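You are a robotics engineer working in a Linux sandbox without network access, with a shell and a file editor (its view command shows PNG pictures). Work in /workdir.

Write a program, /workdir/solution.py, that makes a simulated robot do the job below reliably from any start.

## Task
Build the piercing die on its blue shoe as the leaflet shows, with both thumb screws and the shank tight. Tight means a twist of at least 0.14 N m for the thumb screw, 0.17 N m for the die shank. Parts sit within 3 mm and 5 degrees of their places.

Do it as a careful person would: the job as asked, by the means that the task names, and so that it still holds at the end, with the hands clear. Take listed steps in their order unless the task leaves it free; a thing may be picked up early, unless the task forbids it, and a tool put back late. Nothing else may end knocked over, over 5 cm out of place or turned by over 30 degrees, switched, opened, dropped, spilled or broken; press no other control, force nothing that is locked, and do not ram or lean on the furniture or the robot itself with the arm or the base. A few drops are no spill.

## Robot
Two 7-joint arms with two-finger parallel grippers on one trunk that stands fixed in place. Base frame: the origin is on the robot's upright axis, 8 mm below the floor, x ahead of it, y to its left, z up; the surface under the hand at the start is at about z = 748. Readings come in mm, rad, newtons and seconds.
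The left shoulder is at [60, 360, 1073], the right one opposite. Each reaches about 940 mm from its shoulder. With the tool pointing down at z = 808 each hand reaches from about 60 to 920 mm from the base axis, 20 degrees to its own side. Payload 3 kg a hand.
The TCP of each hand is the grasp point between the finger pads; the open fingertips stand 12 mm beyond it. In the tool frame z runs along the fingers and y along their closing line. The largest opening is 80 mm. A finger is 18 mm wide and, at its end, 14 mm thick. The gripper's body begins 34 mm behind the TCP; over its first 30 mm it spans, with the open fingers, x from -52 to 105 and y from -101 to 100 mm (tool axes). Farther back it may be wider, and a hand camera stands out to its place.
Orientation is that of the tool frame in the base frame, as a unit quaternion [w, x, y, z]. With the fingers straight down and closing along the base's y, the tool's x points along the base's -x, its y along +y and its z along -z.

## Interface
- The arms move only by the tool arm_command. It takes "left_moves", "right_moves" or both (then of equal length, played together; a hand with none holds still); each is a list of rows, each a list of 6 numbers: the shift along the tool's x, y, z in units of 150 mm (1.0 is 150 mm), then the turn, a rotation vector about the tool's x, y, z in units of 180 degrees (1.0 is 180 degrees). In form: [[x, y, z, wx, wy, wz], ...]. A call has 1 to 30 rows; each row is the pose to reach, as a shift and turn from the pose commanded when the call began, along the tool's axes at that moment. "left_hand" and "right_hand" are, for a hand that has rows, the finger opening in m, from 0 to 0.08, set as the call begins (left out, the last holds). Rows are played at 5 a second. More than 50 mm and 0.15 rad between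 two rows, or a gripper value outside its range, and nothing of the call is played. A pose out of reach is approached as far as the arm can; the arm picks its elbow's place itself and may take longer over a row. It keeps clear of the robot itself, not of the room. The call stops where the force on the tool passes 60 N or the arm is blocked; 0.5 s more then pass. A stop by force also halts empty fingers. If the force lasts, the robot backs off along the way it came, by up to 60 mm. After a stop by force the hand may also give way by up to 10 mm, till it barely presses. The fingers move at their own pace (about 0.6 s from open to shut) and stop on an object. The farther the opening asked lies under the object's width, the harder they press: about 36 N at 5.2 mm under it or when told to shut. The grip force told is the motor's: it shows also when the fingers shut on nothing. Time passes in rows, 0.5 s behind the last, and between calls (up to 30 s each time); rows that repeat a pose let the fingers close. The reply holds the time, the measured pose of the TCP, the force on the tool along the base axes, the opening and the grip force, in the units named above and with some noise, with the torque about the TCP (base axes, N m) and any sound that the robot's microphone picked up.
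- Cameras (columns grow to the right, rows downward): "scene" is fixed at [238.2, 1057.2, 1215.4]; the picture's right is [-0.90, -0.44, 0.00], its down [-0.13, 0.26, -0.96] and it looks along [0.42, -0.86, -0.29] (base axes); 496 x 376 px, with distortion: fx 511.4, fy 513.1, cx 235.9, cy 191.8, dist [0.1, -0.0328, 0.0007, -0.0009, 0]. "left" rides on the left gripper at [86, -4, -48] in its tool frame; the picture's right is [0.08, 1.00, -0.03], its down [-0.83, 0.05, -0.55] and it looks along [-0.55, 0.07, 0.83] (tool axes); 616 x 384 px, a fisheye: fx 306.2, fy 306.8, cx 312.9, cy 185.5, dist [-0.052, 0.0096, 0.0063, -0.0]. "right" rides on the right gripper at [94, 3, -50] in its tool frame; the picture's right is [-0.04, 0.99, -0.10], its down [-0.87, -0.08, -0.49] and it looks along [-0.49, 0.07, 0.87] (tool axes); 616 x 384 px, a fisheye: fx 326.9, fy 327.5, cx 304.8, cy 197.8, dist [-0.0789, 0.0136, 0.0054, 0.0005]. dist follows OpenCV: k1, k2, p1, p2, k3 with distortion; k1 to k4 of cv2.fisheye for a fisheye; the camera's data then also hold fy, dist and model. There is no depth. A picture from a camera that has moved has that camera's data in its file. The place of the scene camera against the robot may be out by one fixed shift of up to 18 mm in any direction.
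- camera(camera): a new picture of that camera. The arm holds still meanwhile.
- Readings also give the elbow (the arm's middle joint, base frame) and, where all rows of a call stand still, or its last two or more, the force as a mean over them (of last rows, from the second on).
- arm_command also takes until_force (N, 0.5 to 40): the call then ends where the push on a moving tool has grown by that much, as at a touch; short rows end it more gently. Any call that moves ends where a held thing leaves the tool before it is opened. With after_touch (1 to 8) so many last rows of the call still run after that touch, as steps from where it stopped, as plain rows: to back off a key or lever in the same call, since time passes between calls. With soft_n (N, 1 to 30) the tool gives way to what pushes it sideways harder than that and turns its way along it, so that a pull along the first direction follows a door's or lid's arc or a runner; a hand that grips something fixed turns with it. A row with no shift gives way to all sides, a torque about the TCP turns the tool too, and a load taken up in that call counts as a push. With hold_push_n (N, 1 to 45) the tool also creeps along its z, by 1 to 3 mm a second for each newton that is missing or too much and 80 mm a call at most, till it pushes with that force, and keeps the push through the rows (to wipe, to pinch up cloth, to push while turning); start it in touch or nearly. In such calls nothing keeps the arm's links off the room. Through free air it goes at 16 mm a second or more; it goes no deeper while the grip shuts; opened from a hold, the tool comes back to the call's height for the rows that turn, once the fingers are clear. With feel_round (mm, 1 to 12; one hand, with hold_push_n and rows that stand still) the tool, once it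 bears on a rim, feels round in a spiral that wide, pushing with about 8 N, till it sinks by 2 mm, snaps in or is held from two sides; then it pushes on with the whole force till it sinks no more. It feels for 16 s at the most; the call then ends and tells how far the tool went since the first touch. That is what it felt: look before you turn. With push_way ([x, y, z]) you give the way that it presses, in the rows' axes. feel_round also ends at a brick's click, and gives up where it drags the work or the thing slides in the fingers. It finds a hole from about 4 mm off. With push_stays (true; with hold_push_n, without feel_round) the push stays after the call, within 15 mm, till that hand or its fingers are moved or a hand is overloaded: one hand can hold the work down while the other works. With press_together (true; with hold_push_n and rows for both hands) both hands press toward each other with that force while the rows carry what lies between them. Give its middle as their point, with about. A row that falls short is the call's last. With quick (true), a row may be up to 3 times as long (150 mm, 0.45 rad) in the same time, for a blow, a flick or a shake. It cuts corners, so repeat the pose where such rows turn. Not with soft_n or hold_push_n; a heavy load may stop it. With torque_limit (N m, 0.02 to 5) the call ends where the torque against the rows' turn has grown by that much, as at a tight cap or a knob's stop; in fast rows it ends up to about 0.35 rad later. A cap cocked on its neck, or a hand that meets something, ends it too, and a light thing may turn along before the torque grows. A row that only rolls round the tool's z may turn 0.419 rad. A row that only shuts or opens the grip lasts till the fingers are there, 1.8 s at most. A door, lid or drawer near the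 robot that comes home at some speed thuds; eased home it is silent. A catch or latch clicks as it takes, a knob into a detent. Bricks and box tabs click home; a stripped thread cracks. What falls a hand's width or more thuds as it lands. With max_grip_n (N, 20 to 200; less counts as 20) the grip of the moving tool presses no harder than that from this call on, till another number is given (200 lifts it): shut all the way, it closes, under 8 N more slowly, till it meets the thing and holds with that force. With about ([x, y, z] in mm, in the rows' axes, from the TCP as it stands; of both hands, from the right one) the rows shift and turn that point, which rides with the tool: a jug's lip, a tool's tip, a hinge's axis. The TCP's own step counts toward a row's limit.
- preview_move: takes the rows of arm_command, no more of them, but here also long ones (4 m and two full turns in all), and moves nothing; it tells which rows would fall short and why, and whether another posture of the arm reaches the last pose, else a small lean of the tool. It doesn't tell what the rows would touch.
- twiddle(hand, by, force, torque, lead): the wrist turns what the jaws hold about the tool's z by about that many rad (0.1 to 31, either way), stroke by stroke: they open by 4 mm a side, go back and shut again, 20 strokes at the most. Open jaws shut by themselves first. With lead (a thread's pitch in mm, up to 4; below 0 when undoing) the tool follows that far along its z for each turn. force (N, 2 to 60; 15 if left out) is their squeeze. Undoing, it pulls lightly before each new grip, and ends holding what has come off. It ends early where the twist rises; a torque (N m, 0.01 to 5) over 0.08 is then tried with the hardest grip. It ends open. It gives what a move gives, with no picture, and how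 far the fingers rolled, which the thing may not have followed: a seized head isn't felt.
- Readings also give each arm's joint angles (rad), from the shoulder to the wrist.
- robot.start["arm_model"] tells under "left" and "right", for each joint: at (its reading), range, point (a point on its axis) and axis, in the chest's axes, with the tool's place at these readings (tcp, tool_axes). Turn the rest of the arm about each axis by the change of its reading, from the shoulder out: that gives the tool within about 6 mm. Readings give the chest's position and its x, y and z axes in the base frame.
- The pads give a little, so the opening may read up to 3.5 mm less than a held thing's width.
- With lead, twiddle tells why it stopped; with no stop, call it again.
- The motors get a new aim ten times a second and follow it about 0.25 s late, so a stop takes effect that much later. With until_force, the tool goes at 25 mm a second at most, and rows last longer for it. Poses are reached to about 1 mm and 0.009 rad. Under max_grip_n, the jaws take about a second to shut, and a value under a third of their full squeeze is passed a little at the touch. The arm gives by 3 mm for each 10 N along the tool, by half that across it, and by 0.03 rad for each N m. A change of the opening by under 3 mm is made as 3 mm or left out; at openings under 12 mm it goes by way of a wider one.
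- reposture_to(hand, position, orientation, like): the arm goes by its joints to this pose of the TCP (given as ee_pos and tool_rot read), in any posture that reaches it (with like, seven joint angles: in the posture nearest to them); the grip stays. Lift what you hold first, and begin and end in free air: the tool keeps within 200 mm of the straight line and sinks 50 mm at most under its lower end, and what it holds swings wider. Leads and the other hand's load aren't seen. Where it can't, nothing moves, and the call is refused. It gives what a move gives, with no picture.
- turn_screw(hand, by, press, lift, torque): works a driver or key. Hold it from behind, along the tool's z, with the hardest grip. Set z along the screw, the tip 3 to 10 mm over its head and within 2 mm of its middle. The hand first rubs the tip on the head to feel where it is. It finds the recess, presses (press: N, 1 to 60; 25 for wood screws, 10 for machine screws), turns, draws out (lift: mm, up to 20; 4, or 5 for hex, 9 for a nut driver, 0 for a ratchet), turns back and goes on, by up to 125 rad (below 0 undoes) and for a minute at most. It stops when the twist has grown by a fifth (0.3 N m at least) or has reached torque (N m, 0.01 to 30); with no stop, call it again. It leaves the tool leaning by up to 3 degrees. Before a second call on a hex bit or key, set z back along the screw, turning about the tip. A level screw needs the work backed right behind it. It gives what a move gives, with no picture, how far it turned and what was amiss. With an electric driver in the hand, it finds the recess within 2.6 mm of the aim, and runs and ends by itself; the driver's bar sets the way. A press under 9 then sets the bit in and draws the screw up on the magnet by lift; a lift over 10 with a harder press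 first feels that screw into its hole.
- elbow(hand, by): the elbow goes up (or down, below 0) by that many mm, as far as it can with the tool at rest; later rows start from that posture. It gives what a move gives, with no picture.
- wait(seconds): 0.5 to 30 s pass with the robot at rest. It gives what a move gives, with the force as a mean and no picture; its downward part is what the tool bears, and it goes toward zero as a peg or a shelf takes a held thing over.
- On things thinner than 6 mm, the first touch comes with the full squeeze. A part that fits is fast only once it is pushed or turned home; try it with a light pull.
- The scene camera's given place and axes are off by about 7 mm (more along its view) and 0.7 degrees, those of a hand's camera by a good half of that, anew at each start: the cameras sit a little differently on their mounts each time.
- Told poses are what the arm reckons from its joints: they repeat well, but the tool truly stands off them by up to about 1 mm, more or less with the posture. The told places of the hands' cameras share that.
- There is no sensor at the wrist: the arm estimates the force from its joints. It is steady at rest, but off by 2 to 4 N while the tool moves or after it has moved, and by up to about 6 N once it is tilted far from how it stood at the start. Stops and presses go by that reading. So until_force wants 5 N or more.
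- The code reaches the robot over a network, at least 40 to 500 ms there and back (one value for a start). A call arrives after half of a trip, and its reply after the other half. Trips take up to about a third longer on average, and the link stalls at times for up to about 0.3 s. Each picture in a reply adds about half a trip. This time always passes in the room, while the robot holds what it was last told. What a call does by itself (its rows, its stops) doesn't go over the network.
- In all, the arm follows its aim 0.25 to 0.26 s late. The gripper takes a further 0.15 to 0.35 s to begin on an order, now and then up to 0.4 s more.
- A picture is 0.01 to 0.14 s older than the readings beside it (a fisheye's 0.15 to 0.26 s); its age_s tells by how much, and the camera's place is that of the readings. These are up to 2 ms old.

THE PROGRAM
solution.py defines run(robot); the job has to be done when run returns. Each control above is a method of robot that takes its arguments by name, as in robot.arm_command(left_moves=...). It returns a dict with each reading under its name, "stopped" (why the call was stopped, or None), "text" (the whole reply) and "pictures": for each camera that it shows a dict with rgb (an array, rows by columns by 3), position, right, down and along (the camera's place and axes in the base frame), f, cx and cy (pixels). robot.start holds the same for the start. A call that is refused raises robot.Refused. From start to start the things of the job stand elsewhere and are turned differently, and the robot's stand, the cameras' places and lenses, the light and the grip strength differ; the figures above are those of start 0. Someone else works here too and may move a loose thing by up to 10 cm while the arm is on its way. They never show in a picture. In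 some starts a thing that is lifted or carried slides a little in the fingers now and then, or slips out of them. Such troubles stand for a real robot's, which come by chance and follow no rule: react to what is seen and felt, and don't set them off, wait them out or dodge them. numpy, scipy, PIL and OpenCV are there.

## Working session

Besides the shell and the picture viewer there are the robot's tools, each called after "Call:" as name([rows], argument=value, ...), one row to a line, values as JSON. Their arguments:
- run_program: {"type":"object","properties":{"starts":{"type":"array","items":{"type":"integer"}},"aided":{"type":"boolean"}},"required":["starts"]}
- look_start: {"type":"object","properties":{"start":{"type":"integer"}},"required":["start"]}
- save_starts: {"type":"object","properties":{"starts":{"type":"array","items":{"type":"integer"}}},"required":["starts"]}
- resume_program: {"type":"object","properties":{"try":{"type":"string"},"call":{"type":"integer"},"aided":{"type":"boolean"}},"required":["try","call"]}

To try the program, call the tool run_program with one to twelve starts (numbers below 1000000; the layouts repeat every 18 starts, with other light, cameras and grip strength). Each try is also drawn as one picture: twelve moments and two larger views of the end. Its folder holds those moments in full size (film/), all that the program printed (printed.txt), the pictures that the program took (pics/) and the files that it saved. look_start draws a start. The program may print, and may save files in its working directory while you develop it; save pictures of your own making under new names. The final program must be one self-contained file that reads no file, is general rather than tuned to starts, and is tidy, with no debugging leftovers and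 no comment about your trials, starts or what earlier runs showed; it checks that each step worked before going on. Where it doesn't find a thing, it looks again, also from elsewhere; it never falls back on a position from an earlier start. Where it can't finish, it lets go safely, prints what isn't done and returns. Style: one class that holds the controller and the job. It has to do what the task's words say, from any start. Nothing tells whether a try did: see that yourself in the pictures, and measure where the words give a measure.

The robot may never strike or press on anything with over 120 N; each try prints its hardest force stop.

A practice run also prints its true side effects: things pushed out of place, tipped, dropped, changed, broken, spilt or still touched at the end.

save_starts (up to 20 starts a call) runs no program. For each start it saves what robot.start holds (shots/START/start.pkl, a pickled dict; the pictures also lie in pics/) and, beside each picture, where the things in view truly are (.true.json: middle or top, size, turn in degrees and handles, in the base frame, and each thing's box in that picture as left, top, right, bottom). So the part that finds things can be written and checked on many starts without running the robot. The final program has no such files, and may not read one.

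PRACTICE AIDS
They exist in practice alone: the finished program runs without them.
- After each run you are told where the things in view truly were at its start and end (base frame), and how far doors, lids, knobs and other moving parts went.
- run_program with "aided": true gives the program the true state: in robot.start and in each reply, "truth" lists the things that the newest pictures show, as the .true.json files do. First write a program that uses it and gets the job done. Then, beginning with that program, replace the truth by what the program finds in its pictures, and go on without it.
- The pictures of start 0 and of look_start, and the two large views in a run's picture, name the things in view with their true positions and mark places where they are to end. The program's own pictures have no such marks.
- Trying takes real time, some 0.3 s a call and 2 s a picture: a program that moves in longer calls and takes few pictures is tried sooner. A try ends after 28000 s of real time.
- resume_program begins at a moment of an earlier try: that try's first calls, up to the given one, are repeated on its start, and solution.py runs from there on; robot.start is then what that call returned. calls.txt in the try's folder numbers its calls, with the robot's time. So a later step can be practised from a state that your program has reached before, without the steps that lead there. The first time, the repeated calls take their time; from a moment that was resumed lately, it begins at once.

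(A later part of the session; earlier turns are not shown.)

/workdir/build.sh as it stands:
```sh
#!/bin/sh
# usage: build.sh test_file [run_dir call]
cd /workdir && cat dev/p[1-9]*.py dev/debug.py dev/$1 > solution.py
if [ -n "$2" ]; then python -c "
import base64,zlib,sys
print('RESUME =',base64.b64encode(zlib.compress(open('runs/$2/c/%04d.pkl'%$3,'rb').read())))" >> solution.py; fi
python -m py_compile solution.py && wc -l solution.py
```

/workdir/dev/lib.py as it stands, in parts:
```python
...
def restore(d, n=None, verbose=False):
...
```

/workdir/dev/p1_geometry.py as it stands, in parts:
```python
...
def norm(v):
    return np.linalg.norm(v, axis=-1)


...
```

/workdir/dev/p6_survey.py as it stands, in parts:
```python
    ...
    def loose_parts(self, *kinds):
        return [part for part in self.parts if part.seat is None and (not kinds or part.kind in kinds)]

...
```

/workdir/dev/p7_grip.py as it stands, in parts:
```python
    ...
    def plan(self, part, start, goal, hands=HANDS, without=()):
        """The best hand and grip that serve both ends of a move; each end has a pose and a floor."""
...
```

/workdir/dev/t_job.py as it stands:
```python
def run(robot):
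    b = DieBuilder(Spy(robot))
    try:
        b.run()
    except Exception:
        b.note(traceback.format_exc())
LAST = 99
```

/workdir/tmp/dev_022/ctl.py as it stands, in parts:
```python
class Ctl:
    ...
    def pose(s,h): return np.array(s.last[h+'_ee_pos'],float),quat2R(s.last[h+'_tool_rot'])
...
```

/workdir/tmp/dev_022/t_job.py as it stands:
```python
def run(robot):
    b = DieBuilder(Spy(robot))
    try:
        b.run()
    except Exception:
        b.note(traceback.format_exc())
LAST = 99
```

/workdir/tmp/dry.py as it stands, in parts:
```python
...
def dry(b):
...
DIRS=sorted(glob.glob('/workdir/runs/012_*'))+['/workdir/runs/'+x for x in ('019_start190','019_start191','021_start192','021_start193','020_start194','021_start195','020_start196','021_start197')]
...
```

```bash
cd /workdir && cat > tmp/t23.py <<'EOF'
__name__='x'
exec(open('/workdir/tmp/dry.py').read())
b=restore(DIRS[8]); p=b.loose_parts('shank')[0]
print(p.pose, b.level, b.block.pose[:3,3])
pl=b.plan(p,p,p); print(pl and (pl.hand,pl.cost,pl.pick))
for t in b.things:
    if t is not p and norm(t.pose[:2,3]-p.pose[:2,3])<400:
        pl=b.plan(p,p,p,without=[t]); print(t.kind, pl and (pl.hand,round(pl.cost,2),pl.opening))
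EOF
python tmp/t23.py
```

```text
[[   0.      0.08    1.    978.14]
 [  -0.      1.     -0.08 -618.27]
 [  -1.      0.      0.    754.74]
 [   0.      0.      0.      1.  ]] 742.0676553042225 [759.78 247.9  765.7 ]
None
stripper None
top plate None
```

View /workdir/tmp/dry_8.png

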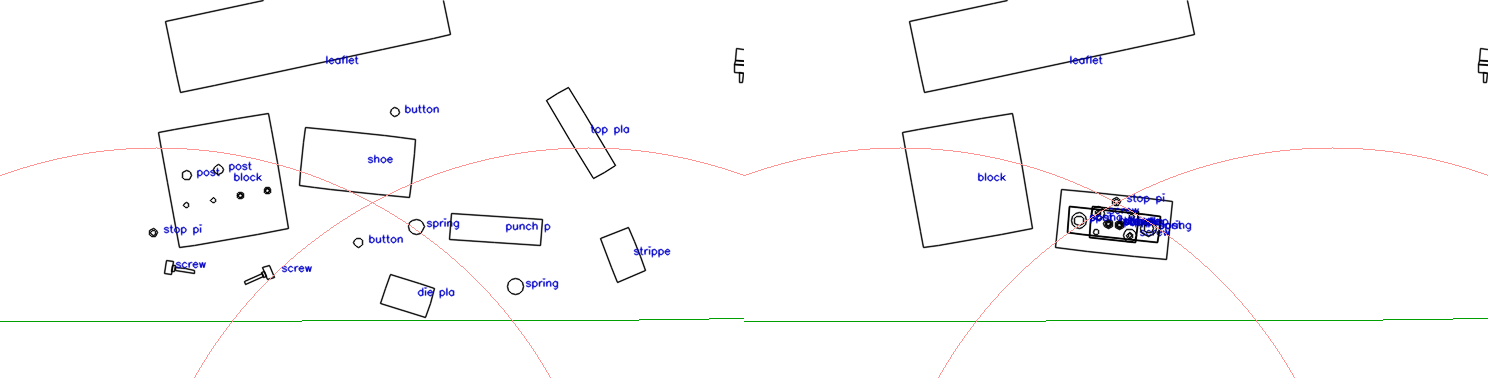

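```bash
cd /workdir && ./build.sh t_job.py && df -h /workdir | tail -1 && ps aux | grep -c "python tmp"
```

```text
2125 solution.py
/dev/vda        252G  5.7G   76G   7% /
1
```

Call:
run_program(starts=[216,217,219,220,221,222,223,233], aided=true)

```text
start 216: the program ran to its end; ended at 2308 s after 1035 calls; force stops 0; side effects: pd shoe was pushed out of place; picture: runs/024_start216/film.png
truly, at the start (base frame, mm): dowel pin middle [738.0, 199.0, 772.0], turned -171.0 degrees; guide post middle [806.0, 316.0, 809.0], turned 147.0 degrees; dowel pin middle [746.0, 244.0, 772.0], turned -152.0 degrees; guide post middle [798.0, 264.0, 809.0], turned -67.0 degrees; die plate middle [765.0, -383.0, 756.0], turned 19.0 degrees; die button middle [591.0, 262.0, 756.0], turned 75.0 degrees; die button middle [659.0, -210.0, 756.0], turned 114.0 degrees; stripper plate middle [680.0, -314.0, 753.0], turned -49.0 degrees; lift spring middle [662.0, -137.0, 779.0], turned 36.0 degrees; lift spring middle [633.0, 19.0, 779.0], turned 92.0 degrees; punch plate middle [807.0, -238.0, 755.0], turned -106.0 degrees; headed punch middle [753.0, 289.0, 774.0], turned -10.0 degrees; headed punch middle [760.0, 333.0, 774.0], turned -140.0 degrees; top plate middle [920.0, -243.0, 754.0], turned -133.0 degrees; stop pin middle [698.0, 68.0, 766.0], turned -39.0 degrees; thumb screw middle [645.0, 90.0, 758.0], turned 150.0 degrees
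truly, at the end (base frame, mm): guide post middle [684.0, 48.0, 809.0], turned 112.0 degrees; guide post middle [706.0, -66.0, 809.0], turned -90.0 degrees; die plate middle [694.0, -7.0, 779.0], turned 101.0 degrees; stripper plate middle [694.0, -7.0, 792.0], turned -79.0 degrees; lift spring middle [706.0, -65.0, 802.0], turned 41.0 degrees; lift spring middle [684.0, 48.0, 802.0], turned 97.0 degrees; punch plate middle [695.0, -10.0, 840.0], turned -79.0 degrees; headed punch middle [693.0, -1.0, 824.0], turned -30.0 degrees; headed punch middle [697.0, -19.0, 824.0], turned -171.0 degrees; top plate middle [695.0, -11.0, 852.0], turned -79.0 degrees; stop pin middle [731.0, 0.0, 778.0], turned 43.0 degrees; thumb screw middle [685.0, -38.0, 789.0], turned -47.0 degrees; thumb screw middle [704.0, 23.0, 789.0], turned -180.0 degrees; die shank middle [872.0, 128.0, 760.0], turned -168.0 degrees
Stopped: the fingers met something over the shank. Not done: shank

start 217: the program ran to its end; ended at 1728 s after 897 calls; force stops 0; side effects: none; picture: runs/024_start217/film.png
truly, at the start (base frame, mm): dowel pin middle [693.0, 12.0, 753.0], turned 164.0 degrees; guide post middle [747.0, 31.0, 789.0], turned 11.0 degrees; dowel pin middle [681.0, -30.0, 753.0], turned -98.0 degrees; guide post middle [733.0, -18.0, 789.0], turned 0.0 degrees; die plate middle [850.0, -179.0, 738.0], turned 147.0 degrees; die button middle [628.0, 136.0, 738.0], turned 67.0 degrees; die button middle [634.0, -167.0, 738.0], turned -4.0 degrees; stripper plate middle [586.0, -284.0, 735.0], turned 47.0 degrees; lift spring middle [671.0, -387.0, 760.0], turned -88.0 degrees; lift spring middle [822.0, -297.0, 760.0], turned -89.0 degrees; punch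 plate middle [791.0, -408.0, 737.0], turned 61.0 degrees; headed punch middle [705.0, 53.0, 755.0], turned -94.0 degrees; headed punch middle [668.0, -72.0, 755.0], turned 7.0 degrees; top plate middle [586.0, -548.0, 736.0], turned -127.0 degrees; stop pin middle [602.0, 120.0, 748.0], turned 174.0 degrees; thumb screw middle [501.0, -271.0, 740.0], turned 48.0 degrees
truly, at the end (base frame, mm): dowel pin middle [730.0, -269.0, 760.0], turned 149.0 degrees; guide post middle [716.0, -299.0, 789.0], turned -11.0 degrees; dowel pin middle [698.0, -217.0, 760.0], turned -121.0 degrees; guide post middle [712.0, -187.0, 789.0], turned -8.0 degrees; die plate middle [715.0, -243.0, 760.0], turned 92.0 degrees; die button middle [715.0, -252.0, 760.0], turned -53.0 degrees; stripper plate middle [714.0, -243.0, 772.0], turned 92.0 degrees; lift spring middle [716.0, -299.0, 782.0], turned -76.0 degrees; lift spring middle [713.0, -187.0, 782.0], turned -78.0 degrees; punch plate middle [714.0, -243.0, 818.0], turned 92.0 degrees; headed punch middle [715.0, -252.0, 803.0], turned -116.0 degrees; headed punch middle [714.0, -234.0, 803.0], turned -5.0 degrees; top plate middle [715.0, -243.0, 830.0], turned -88.0 degrees; thumb screw middle [701.0, -270.0, 770.0], turned 85.0 degrees; thumb screw middle [728.0, -215.0, 770.0], turned 77.0 degrees; die shank middle [714.0, -243.0, 847.0], turned 86.0 degrees

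start 219: the program ran to its end; ended at 1945 s after 1022 calls; force stops 1, the hardest at 144 N; side effects: none; picture: runs/024_start219/film.png
truly, at the start (base frame, mm): dowel pin middle [724.0, 238.0, 773.0], turned 41.0 degrees; guide post middle [768.0, 219.0, 809.0], turned 32.0 degrees; dowel pin middle [715.0, 195.0, 773.0], turned 64.0 degrees; guide post middle [757.0, 168.0, 809.0], turned -56.0 degrees; die plate middle [626.0, -261.0, 757.0], turned -125.0 degrees; die button middle [597.0, 51.0, 757.0], turned -37.0 degrees; die button middle [712.0, -232.0, 757.0], turned -109.0 degrees; stripper plate middle [478.0, -424.0, 755.0], turned -99.0 degrees; lift spring middle [572.0, -21.0, 780.0], turned -81.0 degrees; lift spring middle [655.0, -45.0, 780.0], turned 48.0 degrees; punch plate middle [750.0, -373.0, 756.0], turned 75.0 degrees; headed punch middle [705.0, 151.0, 775.0], turned -174.0 degrees; headed punch middle [696.0, 108.0, 775.0], turned -88.0 degrees; top plate middle [591.0, -477.0, 755.0], turned 103.0 degrees; stop pin middle [538.0, -139.0, 767.0], turned -93.0 degrees; thumb screw middle [658.0, -148.0, 760.0], turned -132.0 degrees
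truly, at the end (base frame, mm): guide post middle [685.0, -168.0, 809.0], turned -9.0 degrees; guide post middle [683.0, -56.0, 809.0], turned -75.0 degrees; die plate middle [684.0, -112.0, 780.0], turned -88.0 degrees; stripper plate middle [684.0, -112.0, 792.0], turned -88.0 degrees; lift spring middle [683.0, -56.0, 802.0], turned -85.0 degrees; lift spring middle [685.0, -168.0, 802.0], turned 38.0 degrees; punch plate middle [685.0, -112.0, 839.0], turned 90.0 degrees; headed punch middle [685.0, -102.0, 824.0], turned 160.0 degrees; headed punch middle [684.0, -120.0, 824.0], turned -104.0 degrees; top plate middle [685.0, -111.0, 851.0], turned 90.0 degrees; stop pin middle [721.0, -111.0, 779.0], turned -148.0 degrees; thumb screw middle [670.0, -140.0, 790.0], turned 22.0 degrees; thumb screw middle [698.0, -84.0, 790.0], turned -89.0 degrees; die shank middle [685.0, -112.0, 868.0], turned 113.0 degrees
Stopped: the right arm met something on its way. Not done: putting the die back

start 220: the program ran to its end; ended at 2082 s after 990 calls; force stops 0; side effects: none; picture: runs/024_start220/film.png
truly, at the start (base frame, mm): dowel pin middle [780.0, 324.0, 770.0], turned -110.0 degrees; guide post middle [811.0, 376.0, 807.0], turned -100.0 degrees; dowel pin middle [798.0, 283.0, 770.0], turned 33.0 degrees; guide post middle [831.0, 327.0, 807.0], turned 104.0 degrees; die plate middle [874.0, -353.0, 754.0], turned 55.0 degrees; die button middle [656.0, -120.0, 754.0], turned 134.0 degrees; die button middle [679.0, 274.0, 754.0], turned 0.0 degrees; stripper plate middle [669.0, -425.0, 752.0], turned -112.0 degrees; lift spring middle [757.0, 123.0, 777.0], turned -87.0 degrees; lift spring middle [717.0, -316.0,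 777.0], turned -6.0 degrees; punch plate middle [727.0, -159.0, 753.0], turned 98.0 degrees; headed punch middle [763.0, 366.0, 772.0], turned 1.0 degrees; headed punch middle [815.0, 241.0, 772.0], turned -160.0 degrees; top plate middle [862.0, -180.0, 752.0], turned -95.0 degrees; stop pin middle [819.0, -136.0, 765.0], turned 148.0 degrees; thumb screw middle [708.0, 23.0, 757.0], turned 10.0 degrees
truly, at the end (base frame, mm): guide post middle [904.0, -23.0, 807.0], turned -136.0 degrees; dowel pin middle [845.0, 41.0, 778.0], turned 9.0 degrees; guide post middle [842.0, 75.0, 807.0], turned 88.0 degrees; die plate middle [873.0, 26.0, 777.0], turned 122.0 degrees; stripper plate middle [873.0, 26.0, 790.0], turned -58.0 degrees; lift spring middle [903.0, -22.0, 800.0], turned -102.0 degrees; lift spring middle [843.0, 75.0, 800.0], turned 26.0 degrees; punch plate middle [872.0, 26.0, 838.0], turned 122.0 degrees; headed punch middle [867.0, 34.0, 822.0], turned -24.0 degrees; headed punch middle [877.0, 19.0, 822.0], turned 179.0 degrees; top plate middle [873.0, 26.0, 850.0], turned -58.0 degrees; stop pin middle [904.0, 46.0, 776.0], turned 119.0 degrees; thumb screw middle [871.0, 58.0, 788.0], turned -159.0 degrees; thumb screw middle [875.0, -6.0, 788.0], turned 1.0 degrees; die shank middle [872.0, 26.0, 867.0], turned -50.0 degrees

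start 221: the program ran to its end; ended at 1569 s after 833 calls; force stops 0; side effects: pd shoe was pushed out of place; picture: runs/024_start221/film.png
truly, at the start (base frame, mm): dowel pin middle [825.0, 298.0, 764.0], turned -17.0 degrees; guide post middle [870.0, 276.0, 802.0], turned 115.0 degrees; dowel pin middle [802.0, 209.0, 764.0], turned -8.0 degrees; guide post middle [856.0, 224.0, 802.0], turned 176.0 degrees; die plate middle [609.0, -359.0, 748.0], turned 42.0 degrees; die button middle [758.0, 101.0, 748.0], turned -82.0 degrees; die button middle [701.0, 69.0, 748.0], turned -56.0 degrees; stripper plate middle [621.0, -194.0, 745.0], turned -177.0 degrees; lift spring middle [621.0, 28.0, 772.0], turned -170.0 degrees; lift spring middle [692.0, -179.0, 772.0], turned 40.0 degrees; punch plate middle [813.0, -275.0, 747.0], turned 108.0 degrees; headed punch middle [813.0, 253.0, 766.0], turned 170.0 degrees; headed punch middle [790.0, 164.0, 766.0], turned -25.0 degrees; top plate middle [715.0, -41.0, 746.0], turned 91.0 degrees; stop pin middle [625.0, -121.0, 759.0], turned -134.0 degrees; thumb screw middle [675.0, 381.0, 751.0], turned 98.0 degrees
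truly, at the end (base frame, mm): guide post middle [870.0, 276.0, 802.0], turned 115.0 degrees; guide post middle [856.0, 224.0, 802.0], turned 176.0 degrees; die plate middle [703.0, -6.0, 771.0], turned 60.0 degrees; stripper plate middle [703.0, -6.0, 785.0], turned -120.0 degrees; lift spring middle [621.0, 28.0, 772.0], turned -170.0 degrees; lift spring middle [692.0, -179.0, 772.0], turned 40.0 degrees; punch plate middle [813.0, -275.0, 747.0], turned 108.0 degrees; headed punch middle [813.0, 253.0, 766.0], turned 170.0 degrees; headed punch middle [790.0, 164.0, 766.0], turned -25.0 degrees; top plate middle [696.0, -416.0, 746.0], turned 45.0 degrees; stop pin middle [736.0, -25.0, 771.0], turned -64.0 degrees; thumb screw middle [731.0, 11.0, 782.0], turned -91.0 degrees; thumb screw middle [675.0, -23.0, 782.0], turned 14.0 degrees; die shank middle [696.0, 132.0, 752.0], turned -82.0 degrees; drilled pin board middle [836.0, 224.0, 752.0], turned -105.0 degrees; die shoe middle [703.0, -6.0, 752.0], turned -120.0 degrees
Stopped: the left arm does not reach [856. 223. 899.]. Not done: post, post, spring, spring, punch plate, punch, punch, top plate, shank

start 222: the program ran to its end; ended at 1904 s after 950 calls; force stops 0; side effects: none; picture: runs/024_start222/film.png
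truly, at the start (base frame, mm): dowel pin middle [645.0, 462.0, 769.0], turned 171.0 degrees; guide post middle [694.0, 452.0, 806.0], turned 60.0 degrees; dowel pin middle [646.0, 323.0, 769.0], turned 75.0 degrees; guide post middle [695.0, 398.0, 806.0], turned 93.0 degrees; die plate middle [672.0, 108.0, 752.0], turned 92.0 degrees; die button middle [487.0, 510.0, 752.0], turned 82.0 degrees; die button middle [641.0, -39.0, 752.0], turned 143.0 degrees; stripper plate middle [692.0, -126.0, 750.0], turned 55.0 degrees; lift spring middle [612.0, 49.0, 776.0], turned -26.0 degrees; lift spring middle [521.0, 279.0, 776.0], turned 4.0 degrees; punch plate middle [853.0, -87.0, 751.0], turned -101.0 degrees; headed punch middle [646.0, 369.0, 771.0], turned 76.0 degrees; headed punch middle [645.0, 416.0, 771.0], turned -102.0 degrees; top plate middle [821.0, -249.0, 750.0], turned 14.0 degrees; stop pin middle [565.0, 236.0, 763.0], turned -1.0 degrees; thumb screw middle [830.0, 338.0, 755.0], turned -93.0 degrees
truly, at the end (base frame, mm): guide post middle [798.0, 56.0, 806.0], turned 31.0 degrees; dowel pin middle [784.0, 144.0, 776.0], turned 62.0 degrees; guide post middle [800.0, 174.0, 806.0], turned 74.0 degrees; die plate middle [799.0, 115.0, 776.0], turned 89.0 degrees; stripper plate middle [799.0, 115.0, 789.0], turned 89.0 degrees; lift spring middle [799.0, 174.0, 800.0], turned -14.0 degrees; lift spring middle [798.0, 56.0, 800.0], turned -19.0 degrees; punch plate middle [799.0, 114.0, 838.0], turned 89.0 degrees; headed punch middle [799.0, 105.0, 822.0], turned 45.0 degrees; headed punch middle [799.0, 124.0, 822.0], turned -133.0 degrees; top plate middle [799.0, 115.0, 851.0], turned 89.0 degrees; thumb screw middle [783.0, 87.0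, 787.0], turned -16.0 degrees; thumb screw middle [815.0, 143.0, 787.0], turned -48.0 degrees; die shank middle [799.0, 114.0, 868.0], turned 117.0 degrees; drilled pin board middle [675.0, 393.0, 756.0], turned -89.0 degrees

start 223: the program ran to its end; ended at 2298 s after 1159 calls; force stops 0; side effects: none; picture: runs/024_start223/film.png
truly, at the start (base frame, mm): dowel pin middle [733.0, 287.0, 756.0], turned 121.0 degrees; guide post middle [782.0, 292.0, 792.0], turned -47.0 degrees; dowel pin middle [760.0, 201.0, 756.0], turned -173.0 degrees; guide post middle [797.0, 242.0, 792.0], turned 77.0 degrees; die plate middle [596.0, -363.0, 740.0], turned -124.0 degrees; die button middle [625.0, 225.0, 740.0], turned -44.0 degrees; die button middle [643.0, -166.0, 740.0], turned 128.0 degrees; stripper plate middle [651.0, -13.0, 738.0], turned -60.0 degrees; lift spring middle [569.0, -288.0, 763.0], turned 18.0 degrees; lift spring middle [581.0, -146.0, 763.0], turned 168.0 degrees; punch plate middle [849.0, -302.0, 739.0], turned 93.0 degrees; headed punch middle [773.0, 159.0, 758.0], turned 22.0 degrees; headed punch middle [747.0, 244.0, 758.0], turned -102.0 degrees; top plate middle [730.0, -329.0, 738.0], turned -51.0 degrees; stop pin middle [610.0, -88.0, 751.0], turned -53.0 degrees; thumb screw middle [563.0, 292.0, 743.0], turned 48.0 degrees
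truly, at the end (base frame, mm): dowel pin middle [845.0, -26.0, 763.0], turned 100.0 degrees; guide post middle [775.0, 24.0, 792.0], turned -70.0 degrees; guide post middle [855.0, -57.0, 792.0], turned 11.0 degrees; die plate middle [815.0, -16.0, 763.0], turned -46.0 degrees; stripper plate middle [815.0, -16.0, 776.0], turned -46.0 degrees; lift spring middle [855.0, -57.0, 786.0], turned 84.0 degrees; lift spring middle [774.0, 24.0, 786.0], turned -177.0 degrees; punch plate middle [815.0, -16.0, 823.0], turned 135.0 degrees; headed punch middle [808.0, -10.0, 808.0], turned 9.0 degrees; headed punch middle [821.0, -23.0, 808.0], turned -125.0 degrees; top plate middle [815.0, -16.0, 835.0], turned -45.0 degrees; stop pin middle [841.0, 10.0, 762.0], turned -98.0 degrees; thumb screw middle [806.0, 14.0, 773.0], turned 80.0 degrees; thumb screw middle [823.0, -47.0, 773.0], turned -91.0 degrees; die shank middle [815.0, -16.0, 852.0], turned 33.0 degrees

start 233: the program ran to its end; ended at 2443 s after 1048 calls; force stops 0; side effects: none; picture: runs/024_start233/film.png
truly, at the start (base frame, mm): dowel pin middle [743.0, 277.0, 768.0], turned -1.0 degrees; guide post middle [783.0, 249.0, 805.0], turned 130.0 degrees; dowel pin middle [725.0, 235.0, 768.0], turned -90.0 degrees; guide post middle [763.0, 201.0, 805.0], turned -130.0 degrees; die plate middle [851.0, 327.0, 752.0], turned 51.0 degrees; die button middle [592.0, 180.0, 752.0], turned 40.0 degrees; die button middle [594.0, 147.0, 752.0], turned 7.0 degrees; stripper plate middle [615.0, -245.0, 750.0], turned 50.0 degrees; lift spring middle [603.0, 92.0, 775.0], turned 76.0 degrees; lift spring middle [609.0, 251.0, 775.0], turned -141.0 degrees; punch plate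 middle [692.0, -301.0, 751.0], turned 69.0 degrees; headed punch middle [708.0, 193.0, 770.0], turned 134.0 degrees; headed punch middle [691.0, 151.0, 770.0], turned -157.0 degrees; top plate middle [839.0, -263.0, 750.0], turned -73.0 degrees; stop pin middle [620.0, 50.0, 763.0], turned 120.0 degrees; thumb screw middle [614.0, -151.0, 755.0], turned -152.0 degrees
truly, at the end (base frame, mm): dowel pin middle [780.0, -30.0, 776.0], turned -23.0 degrees; guide post middle [790.0, 1.0, 805.0], turned 110.0 degrees; guide post middle [811.0, -112.0, 805.0], turned -159.0 degrees; die plate middle [800.0, -54.0, 775.0], turned 101.0 degrees; stripper plate middle [800.0, -54.0, 788.0], turned 101.0 degrees; lift spring middle [790.0, 2.0, 798.0], turned 68.0 degrees; lift spring middle [811.0, -112.0, 798.0], turned -171.0 degrees; punch plate middle [801.0, -56.0, 836.0], turned 100.0 degrees; headed punch middle [799.0, -47.0, 820.0], turned 175.0 degrees; top plate middle [801.0, -56.0, 848.0], turned -80.0 degrees; stop pin middle [837.0, -47.0, 774.0], turned 50.0 degrees; thumb screw middle [810.0, -24.0, 786.0], turned 98.0 degrees; thumb screw middle [790.0, -84.0, 786.0], turned 124.0 degrees; die shank middle [801.0, -56.0, 865.0], turned -60.0 degrees
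```

```bash
cd /workdir && cat lg lgr hard; for s in 216 217 219 220 221 222 223 233; do echo == $s; grep -E "FAILURE|UNREACHED|ELBOW|MISSED|Traceback|SLID" runs/024_start$s/log.txt | cut -c1-190 | head -24; done; ./hard 024
```

```text
#!/bin/sh
# lg [n] : tail of the logs of the newest run(s)
cd /workdir; date; p=$(ls runs | tail -1 | cut -d_ -f1)
for d in runs/${p}_*; do echo "== $d"; grep -v " cand \| fixture\| found \|~~~\|\^^^${2:+\\|$2}" $d/log.txt | sed 's/ r[0-9]*\]/]/; s/  */ /g; s/np.float64//g' | cut -c1-230 | tail -${1:-60}; done
#!/bin/sh
# lgr run_start from to [exclude] : log lines between two call numbers
awk -v a=$2 -v b=$3 '{n=substr($1,2)+0; if(n>=a&&n<=b) print}' /workdir/runs/$1/log.txt | grep -v " cand \|stage\|UNREACH${4:+\\|$4}" | sed 's/ r[0-9]*\]/]/; s/  */ /g; s/np.float64//g; s/\([0-9]\.[0-9][0-9]\)[0-9]*/\1/g' | cut -c1-${W:-170}
#!/bin/sh
# hard RUNPREFIX : calls that ended on the force limit or blocked
for d in /workdir/runs/$1*; do grep -H "passed its limit\|was blocked\|leant on" $d/trace.txt | sed "s/.*runs.//; s/.trace.txt//; s/'push_way': [^]]*\]//; s/ M\[[^]]*\]//; s/(the readings.*//; s/; the commanded.*//; s/arm_command//; s/the force on the tool passed its/ /" | cut -c1-200; done
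== 216
[204 t443 r382] SLID shoe [-3.84 -9.62  0.  ] 3.828
[923 t2089 r2353] FAILURE the fingers met something over the shank
[938 t2119 r2390] FAILURE the fingers met something over the shank
[953 t2148 r2427] FAILURE the fingers met something over the shank
[969 t2178 r2469] FAILURE the fingers met something over the shank
[983 t2205 r2500] FAILURE the fingers met something over the shank
[998 t2235 r2544] FAILURE the fingers met something over the shank
[1015 t2266 r2592] FAILURE the fingers met something over the shank
[1032 t2298 r2646] FAILURE the fingers met something over the shank
== 217
[140 t236 r226] FAILURE the dowel slipped out of the fingers
[160 t260 r251] FAILURE the dowel is no longer where it was
[180 t283 r273] FAILURE the die plate is no longer where it was
[208 t324 r309] SLID die plate [ 0.47 -6.34 -0.  ] -0.312
[795 t1483 r1877] FAILURE the top plate slipped out of the fingers
[896 t1723 r2331] SLID shoe [ 0.56  1.62 -0.  ] -0.421
== 219
[263 t440 r412] SLID shoe [-5.   -4.75  0.  ] 0.045
[1015 t1934 r2356] FAILURE the right arm met something on its way
[1019 t1939 r2368] FAILURE the right arm met something on its way
== 220
[108 t190 r183] FAILURE the punch plate is no longer where it was
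[215 t369 r350] SLID shoe [-0.48  0.52 -0.  ] -1.694
[850 t1716 r2045] SLID top plate [ 0.05 -6.14  0.  ] 0.687
[989 t2077 r2690] SLID shoe [2.5  8.09 0.  ] -0.164
== 221
[118 t253 r229] FAILURE the fingers met something over the button
[135 t284 r258] FAILURE the fingers met something over the button
[213 t440 r388] SLID shoe [ 2.93 -6.23  0.  ] 8.328
[579 t1249 r1327] UNREACHED left [713.72  41.92 923.4 ] [-0.2  -0.17 -0.97] [-0.74 -0.62  0.26] 665.855 1.901
[580 t1249 r1327] UNREACHED left [749.07  -4.83 844.96] [ 0.  0. -1.] [-1.  0.  0.] 692.007 1.272
[581 t1249 r1328] UNREACHED left [704.07  -4.83 944.96] [ 0.  0. -1.] [-1.  0.  0.] 657.009 1.301
[583 t1249 r1329] UNREACHED left [736.22   2.95 823.4 ] [-0.2  -0.17 -0.97] [-0.74 -0.62  0.26] 700.161 1.905
[584 t1249 r1330] UNREACHED left [766.26  80.76 944.96] [ 0.  0. -1.] [-1.  0.  0.] 676.107 1.162
[585 t1249 r1330] UNREACHED left [715.01  66.27 923.4 ] [-0.04 -0.25 -0.97] [-0.17 -0.95  0.26] 620.502 2.542
[587 t1249 r1332] UNREACHED left [676.25 -22.79 842.51] [ 0.  0. -1.] [-0.94 -0.34  0.  ] 637.888 1.690
[587 t1249 r1332] FAILURE the left arm does not reach [676. -23. 843.]
[590 t1256 r1333] UNREACHED left [693.12 -50.22 945.05] [ 0.  0. -1.] [-0.87  0.5   0.  ] 671.094 0.837
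[591 t1256 r1334] UNREACHED left [755.3   35.37 945.05] [ 0.  0. -1.] [-0.87  0.5   0.  ] 683.959 0.699
[592 t1256 r1334] UNREACHED left [738.12 -50.22 845.05] [ 0.  0. -1.] [-0.87  0.5   0.  ] 704.848 0.806
[594 t1256 r1335] UNREACHED left [713.72 -51.43 844.69] [ 0.  0. -1.] [-0.34  0.94  0.  ] 684.738 0.125
[595 t1256 r1336] UNREACHED left [663.41 -37.5  944.69] [ 0.  0. -1.] [-0.34  0.94  0.  ] 639.454 0.146
[596 t1256 r1336] UNREACHED left [680.37 -74.76 923.2 ] [ 0.09  0.24 -0.97] [0.33 0.91 0.26] 687.870 -0.483
[598 t1256 r1338] UNREACHED left [676.19 -23.23 842.3 ] [ 0.  0. -1.] [-0.87  0.5   0.  ] 638.076 0.818
[598 t1256 r1338] FAILURE the left arm does not reach [676. -23. 842.]
[601 t1263 r1340] UNREACHED left [670.13 -39.3  822.99] [ 0.04  0.25 -0.97] [0.17 0.95 0.26] 665.691 -0.313
[602 t1263 r1340] UNREACHED left [666.32 -39.63 806.78] [ 0.38  0.32 -0.87] [0.66 0.56 0.5 ] 622.565 -0.853
[603 t1263 r1340] UNREACHED left [666.32 -39.63 906.78] [ 0.38  0.32 -0.87] [0.66 0.56 0.5 ] 615.902 -0.924
[605 t1263 r1342] UNREACHED left [708.19 -12.69 944.55] [ 0.  0. -1.] [0.77 0.64 0.  ] 664.379 -1.136
[606 t1263 r1342] UNREACHED left [668.7   29.34 946.73] [ 0.09  0.49 -0.87] [0.15 0.85 0.5 ] 650.189 -0.417
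== 222
[138 t246 r224] SLID shoe [-0.19  3.47 -0.  ] -0.064
[389 t635 r684] ELBOW left [ 0.47 -0.64 -0.97  2.56 -0.6   1.06 -0.07]
[948 t1897 r2483] SLID shoe [-0.07  1.25  0.  ] -0.170
== 223
[201 t360 r315] SLID shoe [-2.81 -2.42 -0.  ] 0.501
[398 t689 r749] FAILURE no hand gets to [670. -29. 783.]
[822 t1652 r2031] FAILURE the spring does not find its seat
[1158 t2292 r2971] SLID shoe [7.06 0.66 0.  ] 0.081
== 233
[206 t435 r363] SLID shoe [-0.22 -1.64 -0.  ] -5.173
[1047 t2438 r2768] SLID shoe [ 8.58  2.69 -0.  ] -0.753
024_start216:922  {'left_moves': 5, 'until_force': 10} t2087.8 [896.7, 133.0, 784.9] F[-1.8, -2.6, 1.5] gap 34.2 0.1 q7 -2.297 the left forearm leant on something, up to 58 N
024_start216:923  {'left_moves': 4, 'until_force': 10} t2089.0 [898.4, 132.2, 785.9] F[-0.7, -1.9, 1.8] gap 34.2 0.0 q7 -2.29 the left forearm leant on something, up to 64 N | stopped in row 2 (left h
024_start216:924  {'left_moves': 4} t2090.7 [898.2, 131.9, 823.7] F[-2.4, -2.0, 1.6] gap 34.2 0.0 q7 -2.288 the left forearm leant on something, up to 9 N
024_start216:937  {'left_moves': 5, 'until_force': 10} t2117.2 [896.0, 132.0, 784.3] F[-1.5, -4.3, 0.4] gap 33.6 0.0 q7 -2.286 the left forearm leant on something, up to 52 N
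024_start216:938  {'left_moves': 4, 'until_force': 10} t2118.6 [897.9, 131.3, 785.9] F[-2.0, -4.6, 2.9] gap 33.6 0.0 q7 -2.279 the left forearm leant on something, up to 67 N | stopped in row 3 (left 
024_start216:939  {'left_moves': 4} t2120.3 [898.0, 131.3, 823.7] F[-1.7, -3.2, 0.9] gap 33.6 0.1 q7 -2.276 the left forearm leant on something, up to 11 N
024_start216:952  {'left_moves': 5, 'until_force': 10} t2146.7 [896.0, 132.6, 783.0] F[-0.9, -2.3, 0.9] gap 33.6 0.1 q7 -2.288 the left forearm leant on something, up to 50 N
024_start216:953  {'left_moves': 3, 'until_force': 10} t2148.0 [897.9, 132.3, 783.8] F[-0.4, -2.4, 2.4] gap 33.6 0.1 q7 -2.285 the left forearm leant on something, up to 68 N | stopped in row 2 (left 
024_start216:954  {'left_moves': 4} t2149.7 [897.9, 132.0, 822.6] F[-1.5, -4.7, -0.2] gap 33.6 0.1 q7 -2.274 the left forearm leant on something, up to 12 N
024_start216:967  {'left_moves': 5, 'until_force': 10} t2175.4 [895.1, 134.6, 779.4] F[-2.5, -3.1, 0.0] gap 34.4 0.0 q7 -2.276 the left forearm leant on something, up to 39 N
024_start216:968  {'left_moves': 3, 'until_force': 10} t2176.9 [894.9, 135.0, 777.2] F[-1.8, -3.2, 1.0] gap 34.4 0.1 q7 -2.264 the left forearm leant on something, up to 54 N
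024_start216:969  {'left_moves': 3, 'until_force': 10} t2178.2 [897.0, 135.3, 777.9] F[-2.9, -3.7, -0.3] gap 34.4 0.0 q7 -2.255 the left forearm leant on something, up to 63 N | stopped in row 3 (left
024_start216:970  {'left_moves': 4} t2179.8 [896.3, 134.1, 817.2] F[-1.4, -3.3, 1.2] gap 34.4 0.1 q7 -2.248 the left forearm leant on something, up to 10 N
024_start216:983  {'left_moves': 5, 'until_force': 10} t2205.0 [895.5, 134.7, 778.6] F[-2.6, -3.6, 0.0] gap 33.8 0.0 q7 -2.276 the left forearm leant on something, up to 41 N | stopped in row 5 (left 
024_start216:984  {'left_moves': 4} t2206.8 [894.9, 134.7, 817.4] F[-0.9, -4.0, 0.9] gap 33.8 0.1 q7 -2.267 the left forearm leant on something, up to 7 N
024_start216:997  {'left_moves': 5, 'until_force': 10} t2233.0 [894.8, 134.3, 777.7] F[-2.6, -2.8, 1.6] gap 34.4 0.1 q7 -2.272 the left forearm leant on something, up to 36 N
024_start216:998  {'left_moves': 3, 'until_force': 10} t2234.6 [893.3, 132.9, 770.4] F[-2.2, -3.4, 0.5] gap 34.4 0.2 q7 -2.269 the left forearm leant on something, up to 50 N | stopped in row 3 (left 
024_start216:1012  {'left_moves': 5, 'until_force': 10} t2262.1 [890.3, 133.0, 766.7] F[-0.9, -4.6, 2.6] gap 34.4 0.1 q7 -2.264 the left forearm leant on something, up to 7 N
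024_start216:1013  {'left_moves': 2, 'until_force': 10} t2263.4 [891.1, 133.2, 766.9] F[-1.0, -4.2, 2.4] gap 34.4 0.1 q7 -2.265 the left forearm leant on something, up to 13 N
024_start216:1014  {'left_moves': 2, 'until_force': 10} t2264.7 [891.3, 133.1, 767.1] F[-1.0, -4.2, 2.4] gap 34.4 0.1 q7 -2.264 the left forearm leant on something, up to 15 N
024_start216:1015  {'left_moves': 2, 'until_force': 10} t2266.0 [891.3, 133.0, 767.1] F[-1.1, -4.1, 2.3] gap 34.4 0.1 q7 -2.26 the left forearm leant on something, up to 20 N
024_start216:1016  {'left_moves': 4} t2267.7 [888.3, 131.5, 800.1] F[-1.4, -2.4, -0.2] gap 34.4 0.1 q7 -2.248 the left forearm leant on something, up to 19 N
024_start216:1029  {'left_moves': 5, 'until_force': 10} t2293.7 [890.4, 132.7, 766.3] F[-0.6, -2.9, 1.9] gap 34.4 0.1 q7 -2.248 the left forearm leant on something, up to 8 N
024_start216:1030  {'left_moves': 2, 'until_force': 10} t2294.9 [890.7, 132.7, 766.6] F[-0.9, -2.8, 1.7] gap 34.4 0.1 q7 -2.248 the left forearm leant on something, up to 10 N
024_start216:1031  {'left_moves': 2, 'until_force': 10} t2296.2 [890.8, 132.7, 766.6] F[-1.1, -2.7, 1.8] gap 34.4 0.1 q7 -2.246 the left forearm leant on something, up to 15 N
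024_start216:1032  {'left_moves': 2, 'until_force': 10} t2297.5 [890.4, 132.8, 766.0] F[-0.4, -3.0, 2.2] gap 34.4 0.1 q7 -2.243 the left forearm leant on something, up to 17 N
024_start216:1033  {'left_moves': 4} t2299.1 [888.6, 131.5, 800.6] F[-0.9, -3.8, 0.2] gap 34.4 0.1 q7 -2.234 the left forearm leant on something, up to 17 N
024_start219:199  {'right_moves': 29, 'hold_push_n': 33, } t347.6 [708.1, -131.6, 762.2] F[0.0, -0.8, 4.3] gap 53.9 0.4 q7 0.054 stopped in row 29 (right hand):   limit at 144 N 
```

```bash
cd /workdir && sed -n '570,582p' runs/024_start221/trace.txt | cut -c1-420; echo; sed -n '195,201p;1008,1020p' runs/024_start219/trace.txt | cut -c1-330; W=200 ./lgr 024_start219 185 205;  W=200 ./lgr 024_start219 990 1022; W=200 ./lgr 024_start216 900 925
```

```text
570 preview_move {'left_moves': 24}  every row is in reach
571 arm_command {'left_moves': 28} t1237.8 [669.6, -23.0, 857.6] F[1.6, 1.1, -1.5] M[-0.14, 0.23, -0.06] gap 20.0 55.9 q7 -1.546 
572 camera {'camera': 'left'}  taken
573 arm_command {'left_moves': 4, 'until_force': 10} t1240.7 [669.0, -22.4, 839.8] F[2.3, 0.5, 0.3] M[0.01, 0.29, 0.12] gap 20.0 56.2 q7 -1.499 
574 arm_command {'left_moves': 14, 'until_force': 7} t1244.2 [669.0, -22.8, 809.7] F[1.7, 0.6, 1.6] M[-0.09, 0.24, 0.19] gap 20.0 55.9 q7 -1.428 stopped in row 13 (left hand): the force on the tool changed by as much as was asked; the commanded pose now lies on the row's line, as far along as the tool got
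575 arm_command {'left_moves': 1, 'left_hand': 0.029613132308636176} t1245.6 [669.0, -22.8, 809.7] F[1.6, 0.3, 1.4] M[-0.1, 0.24, 0.19] gap 30.0 0.1 q7 -1.428 
576 arm_command {'left_moves': 4} t1247.2 [669.2, -21.8, 848.9] F[1.6, 1.0, -0.7] M[-0.13, 0.14, -0.01] gap 30.0 0.0 q7 -1.492 
577 arm_command {'left_moves': 1, 'left_hand': 0.08} t1248.9 [669.0, -22.2, 849.3] F[1.0, 2.0, -1.4] M[-0.25, 0.12, -0.08] gap 79.9 0.1 q7 -1.491 
578 camera {'camera': 'left'}  taken
579 preview_move {'left_moves': 14}  left hand would fall short: row 5, 6, 7, 8, 9, 10, 11, 12, 13, 14 (row 5: joint 5, 6 at its end (1 is at the shoulder); short by 8.0 mm and 0.14 rad; another posture of the arm reaches the last pose)
580 preview_move {'left_moves': 9}  left hand would fall short: row 3, 4, 5, 6, 7, 8, 9 (row 3: joint 6 at its end (1 is at the shoulder); short by 12.0 mm and 0.122 rad; another posture of the arm reaches the last pose)
581 preview_move {'left_moves': 12}  left hand would fall short: row 5, 6, 7, 8, 9, 10, 11, 12 (row 5: joint 5, 6 at its end (1 is at the shoulder); short by 3.0 mm and 0.052 rad; another posture of the arm reaches the last pose)
582 camera {'camera': 'left'}  taken

195 preview_move {'right_moves': 8}  every row is in reach
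196 arm_command {'right_moves': 11} t337.4 [797.6, -155.1, 804.5] F[0.6, 0.2, 2.4] M[-0.04, 0.09, 0.09] gap 80.0 0.0 q7 -0.038 
197 arm_command {'right_moves': 1, 'right_hand': 0.05425059070825486} t338.4 [797.6, -155.1, 804.5] F[0.6, 0.2, 2.4] M[-0.02, 0.09, 0.11] gap 53.9 0.0 q7 -0.038 
198 arm_command {'right_moves': 10, 'until_force': 7} t341.1 [797.3, -155.0, 784.1] F[-0.1, -0.1, 0.4] M[0.04, -0.01, 0.07] gap 53.9 0.0 q7 -0.038 stopped in row 10 (right hand): the force on the tool changed by as much as was asked; the commanded pose now lies on the row's line, as far along as the tool got
199 arm_command {'right_moves': 29, 'hold_push_n': 33, 'push_way': [0.1478896287261282, 0.011556283606682744, 0.9889363528682975]} t347.6 [708.1, -131.6, 762.2] F[0.0, -0.8, 4.3] M[0.2, 0.06, 0.04] gap 53.9 0.4 q7 0.054 stopped in row 29 (right hand): the force on the tool passed its limit at 144 N (the readings are from after t
200 arm_command {'right_moves': 4} t349.0 [708.6, -131.9, 801.5] F[-1.2, 0.0, -0.5] M[-0.08, -0.07, 0.02] gap 53.9 0.1 q7 0.052 
201 arm_command {'right_moves': 1, 'right_hand': 0.08} t350.1 [708.2, -131.8, 802.0] F[-0.7, -0.4, 0.1] M[-0.04, -0.03, 0.02] gap 80.0 0.0 q7 0.052 
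1008 arm_command {'right_moves': 1, 'right_hand': 0.08} t1917.5 [555.9, -112.3, 807.4] F[0.5, -2.0, 3.1] M[0.25, 0.19, 0.19] gap 79.7 0.0 q7 0.763 
1009 arm_command {'right_moves': 13, 'until_force': 7} t1920.7 [556.3, -111.9, 772.8] F[1.3, -1.8, 1.4] M[0.12, 0.2, 0.24] gap 79.7 0.2 q7 0.773 
1010 arm_command {'right_moves': 23, 'until_force': 40} t1925.9 [624.5, -123.9, 770.5] F[-20.3, 0.3, -0.4] M[0.3, 0.29, 0.45] gap 80.0 1.9 q7 0.667 
1011 arm_command {'right_moves': 1} t1926.7 [623.7, -128.2, 772.7] F[0.0, -2.2, 0.0] M[0.07, 0.05, 0.11] gap 79.7 0.0 q7 0.677 
1012 arm_command {'right_moves': 11} t1929.5 [622.9, -127.7, 922.7] F[1.1, -2.5, 0.0] M[0.2, 0.14, 0.11] gap 79.7 0.2 q7 0.613 
1013 arm_command {'right_moves': 1, 'right_hand': 0.08} t1930.2 [622.9, -127.7, 922.9] F[1.0, -2.5, -0.1] M[0.23, 0.13, 0.1] gap 79.7 0.1 q7 0.613 
1014 preview_move {'right_moves': 12}  every row is in reach
1015 arm_command {'right_moves': 15} t1934.3 [677.4, -100.5, 871.9] F[-8.1, -5.7, 32.7] M[0.22, -0.1, 0.19] gap 79.7 0.7 q7 0.265 
1016 arm_command {'right_moves': 4} t1935.7 [675.0, -101.4, 897.3] F[1.0, -1.8, 0.6] M[0.14, -0.11, -0.03] gap 79.7 0.0 q7 0.279 
1017 arm_command {'right_moves': 1, 'right_hand': 0.08} t1936.5 [674.9, -101.3, 897.0] F[1.0, -1.9, 0.5] M[0.14, -0.07, -0.03] gap 79.7 0.0 q7 0.279 
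1018 preview_move {'right_moves': 4}  every row is in reach
1019 arm_command {'right_moves': 7} t1938.8 [676.6, -100.9, 872.0] F[-8.7, -6.2, 32.5] M[-0.01, 0.01, 0.14] gap 79.7 0.0 q7 0.272 
1020 arm_command {'right_moves': 4} t1940.2 [675.6, -101.4, 896.6] F[-1.5, -2.9, -1.5] M[0.27, -0.25, 0.05] gap 79.7 0.1 q7 0.281 
[185 t324] set down screw [ 648.34 -300.18 759.75] [0.62 0.27 0.03]
[194 t334] slab shoe 0.99 [ 797.18 -155.15 772.28] [1.88 2.24 0.28] 2.11
[194 t334] located shoe [-0.12 0.24 0.28] 0.01
[194 t334] push rub (array([ -56.37, -177.92, -0. ]),)
[194 t334] rub right [ 797.18 -155.15 792.28] [ 0. 0. -1.] [-86.74 24. 0. ]
[990 t1893] tw {'by': 0.5, 'force': 60, 'torque': (0.28)} [-0.41 -0.27 4.81] the twist at the wrist rose to the torque asked for 0.03 2 [('top p', [622.0, -109.0], (-37.3), 91.0), ('die s', [621.0, -1
[998 t1904] slab top plate 0.82 [ 621.7 -109.25 856.67] [-2.01 -0.02 0.08] 0.64
[999 t1904] SEATED shank 0.84 0.23 0 [(0.6)]
[1005 t1912] slab shoe 1.00 [ 622.42 -110.1 772.06] [ 0.71 -0.85 0.06] 1.84
[1005 t1912] located shoe [ 0.71 -0.85 0.22] 1.19
[1005 t1912] push shove (1, array([ 50.89, 173.35, -0. ]))
[1005 t1912] shove right 1 [ 50.89 173.35 -0. ] [ 560.42 -112.09 772.7 ] [ 0.38 0.01 -0.92] [-0.92 -0.03 -0.38]
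[1010 t1926] shoved [-20.3 0.3 -0.4]
[1015 t1934] FAILURE the right arm met something on its way
[1019 t1939] FAILURE the right arm met something on its way
[901 t2040] slab punch plate 1.00 [694.06 2.47 846.16] [0.04 0.01 0.07] 11.66
[901 t2040] in hand top plate 0.86 1.00 [-0.18 -0.09 -0.66] -0.25
[904 t2047] touch top plate left -0.71 of 19.28 [ 0.07 -0.19 -0.71] [ 0.7 -0.4 2.5]
[908 t2052] SEATED top plate 0.98 -0.53 -0.71 [(0.3)]
[908 t2052] CHECKPOINT shank
[908 t2052] relay? shank None ((8.82), (1.84))
[916 t2077] found shank 0.63 [898.59 134.47 759.98] 0.00 0 
[916 t2077] confirm shank 0.83 [0.8 0.84] [898.57 134.43 759.94] [-0.02 -0.04 -0.04]
[916 t2077] plan shank left 7.36 [ 5.54 -0. 8.4 ] [ 0.49 0.1 -0.87] [-0.35 -0.35 -0.87]
[919 t2081] confirm shank 0.79 [0.81 0.82 0.67] [898.63 134.45 759.86] [ 0.07 0.02 -0.08]
[923 t2089] FAILURE the fingers met something over the shank
[925 t2092] relay? shank None ((9.20), (1.84))
```

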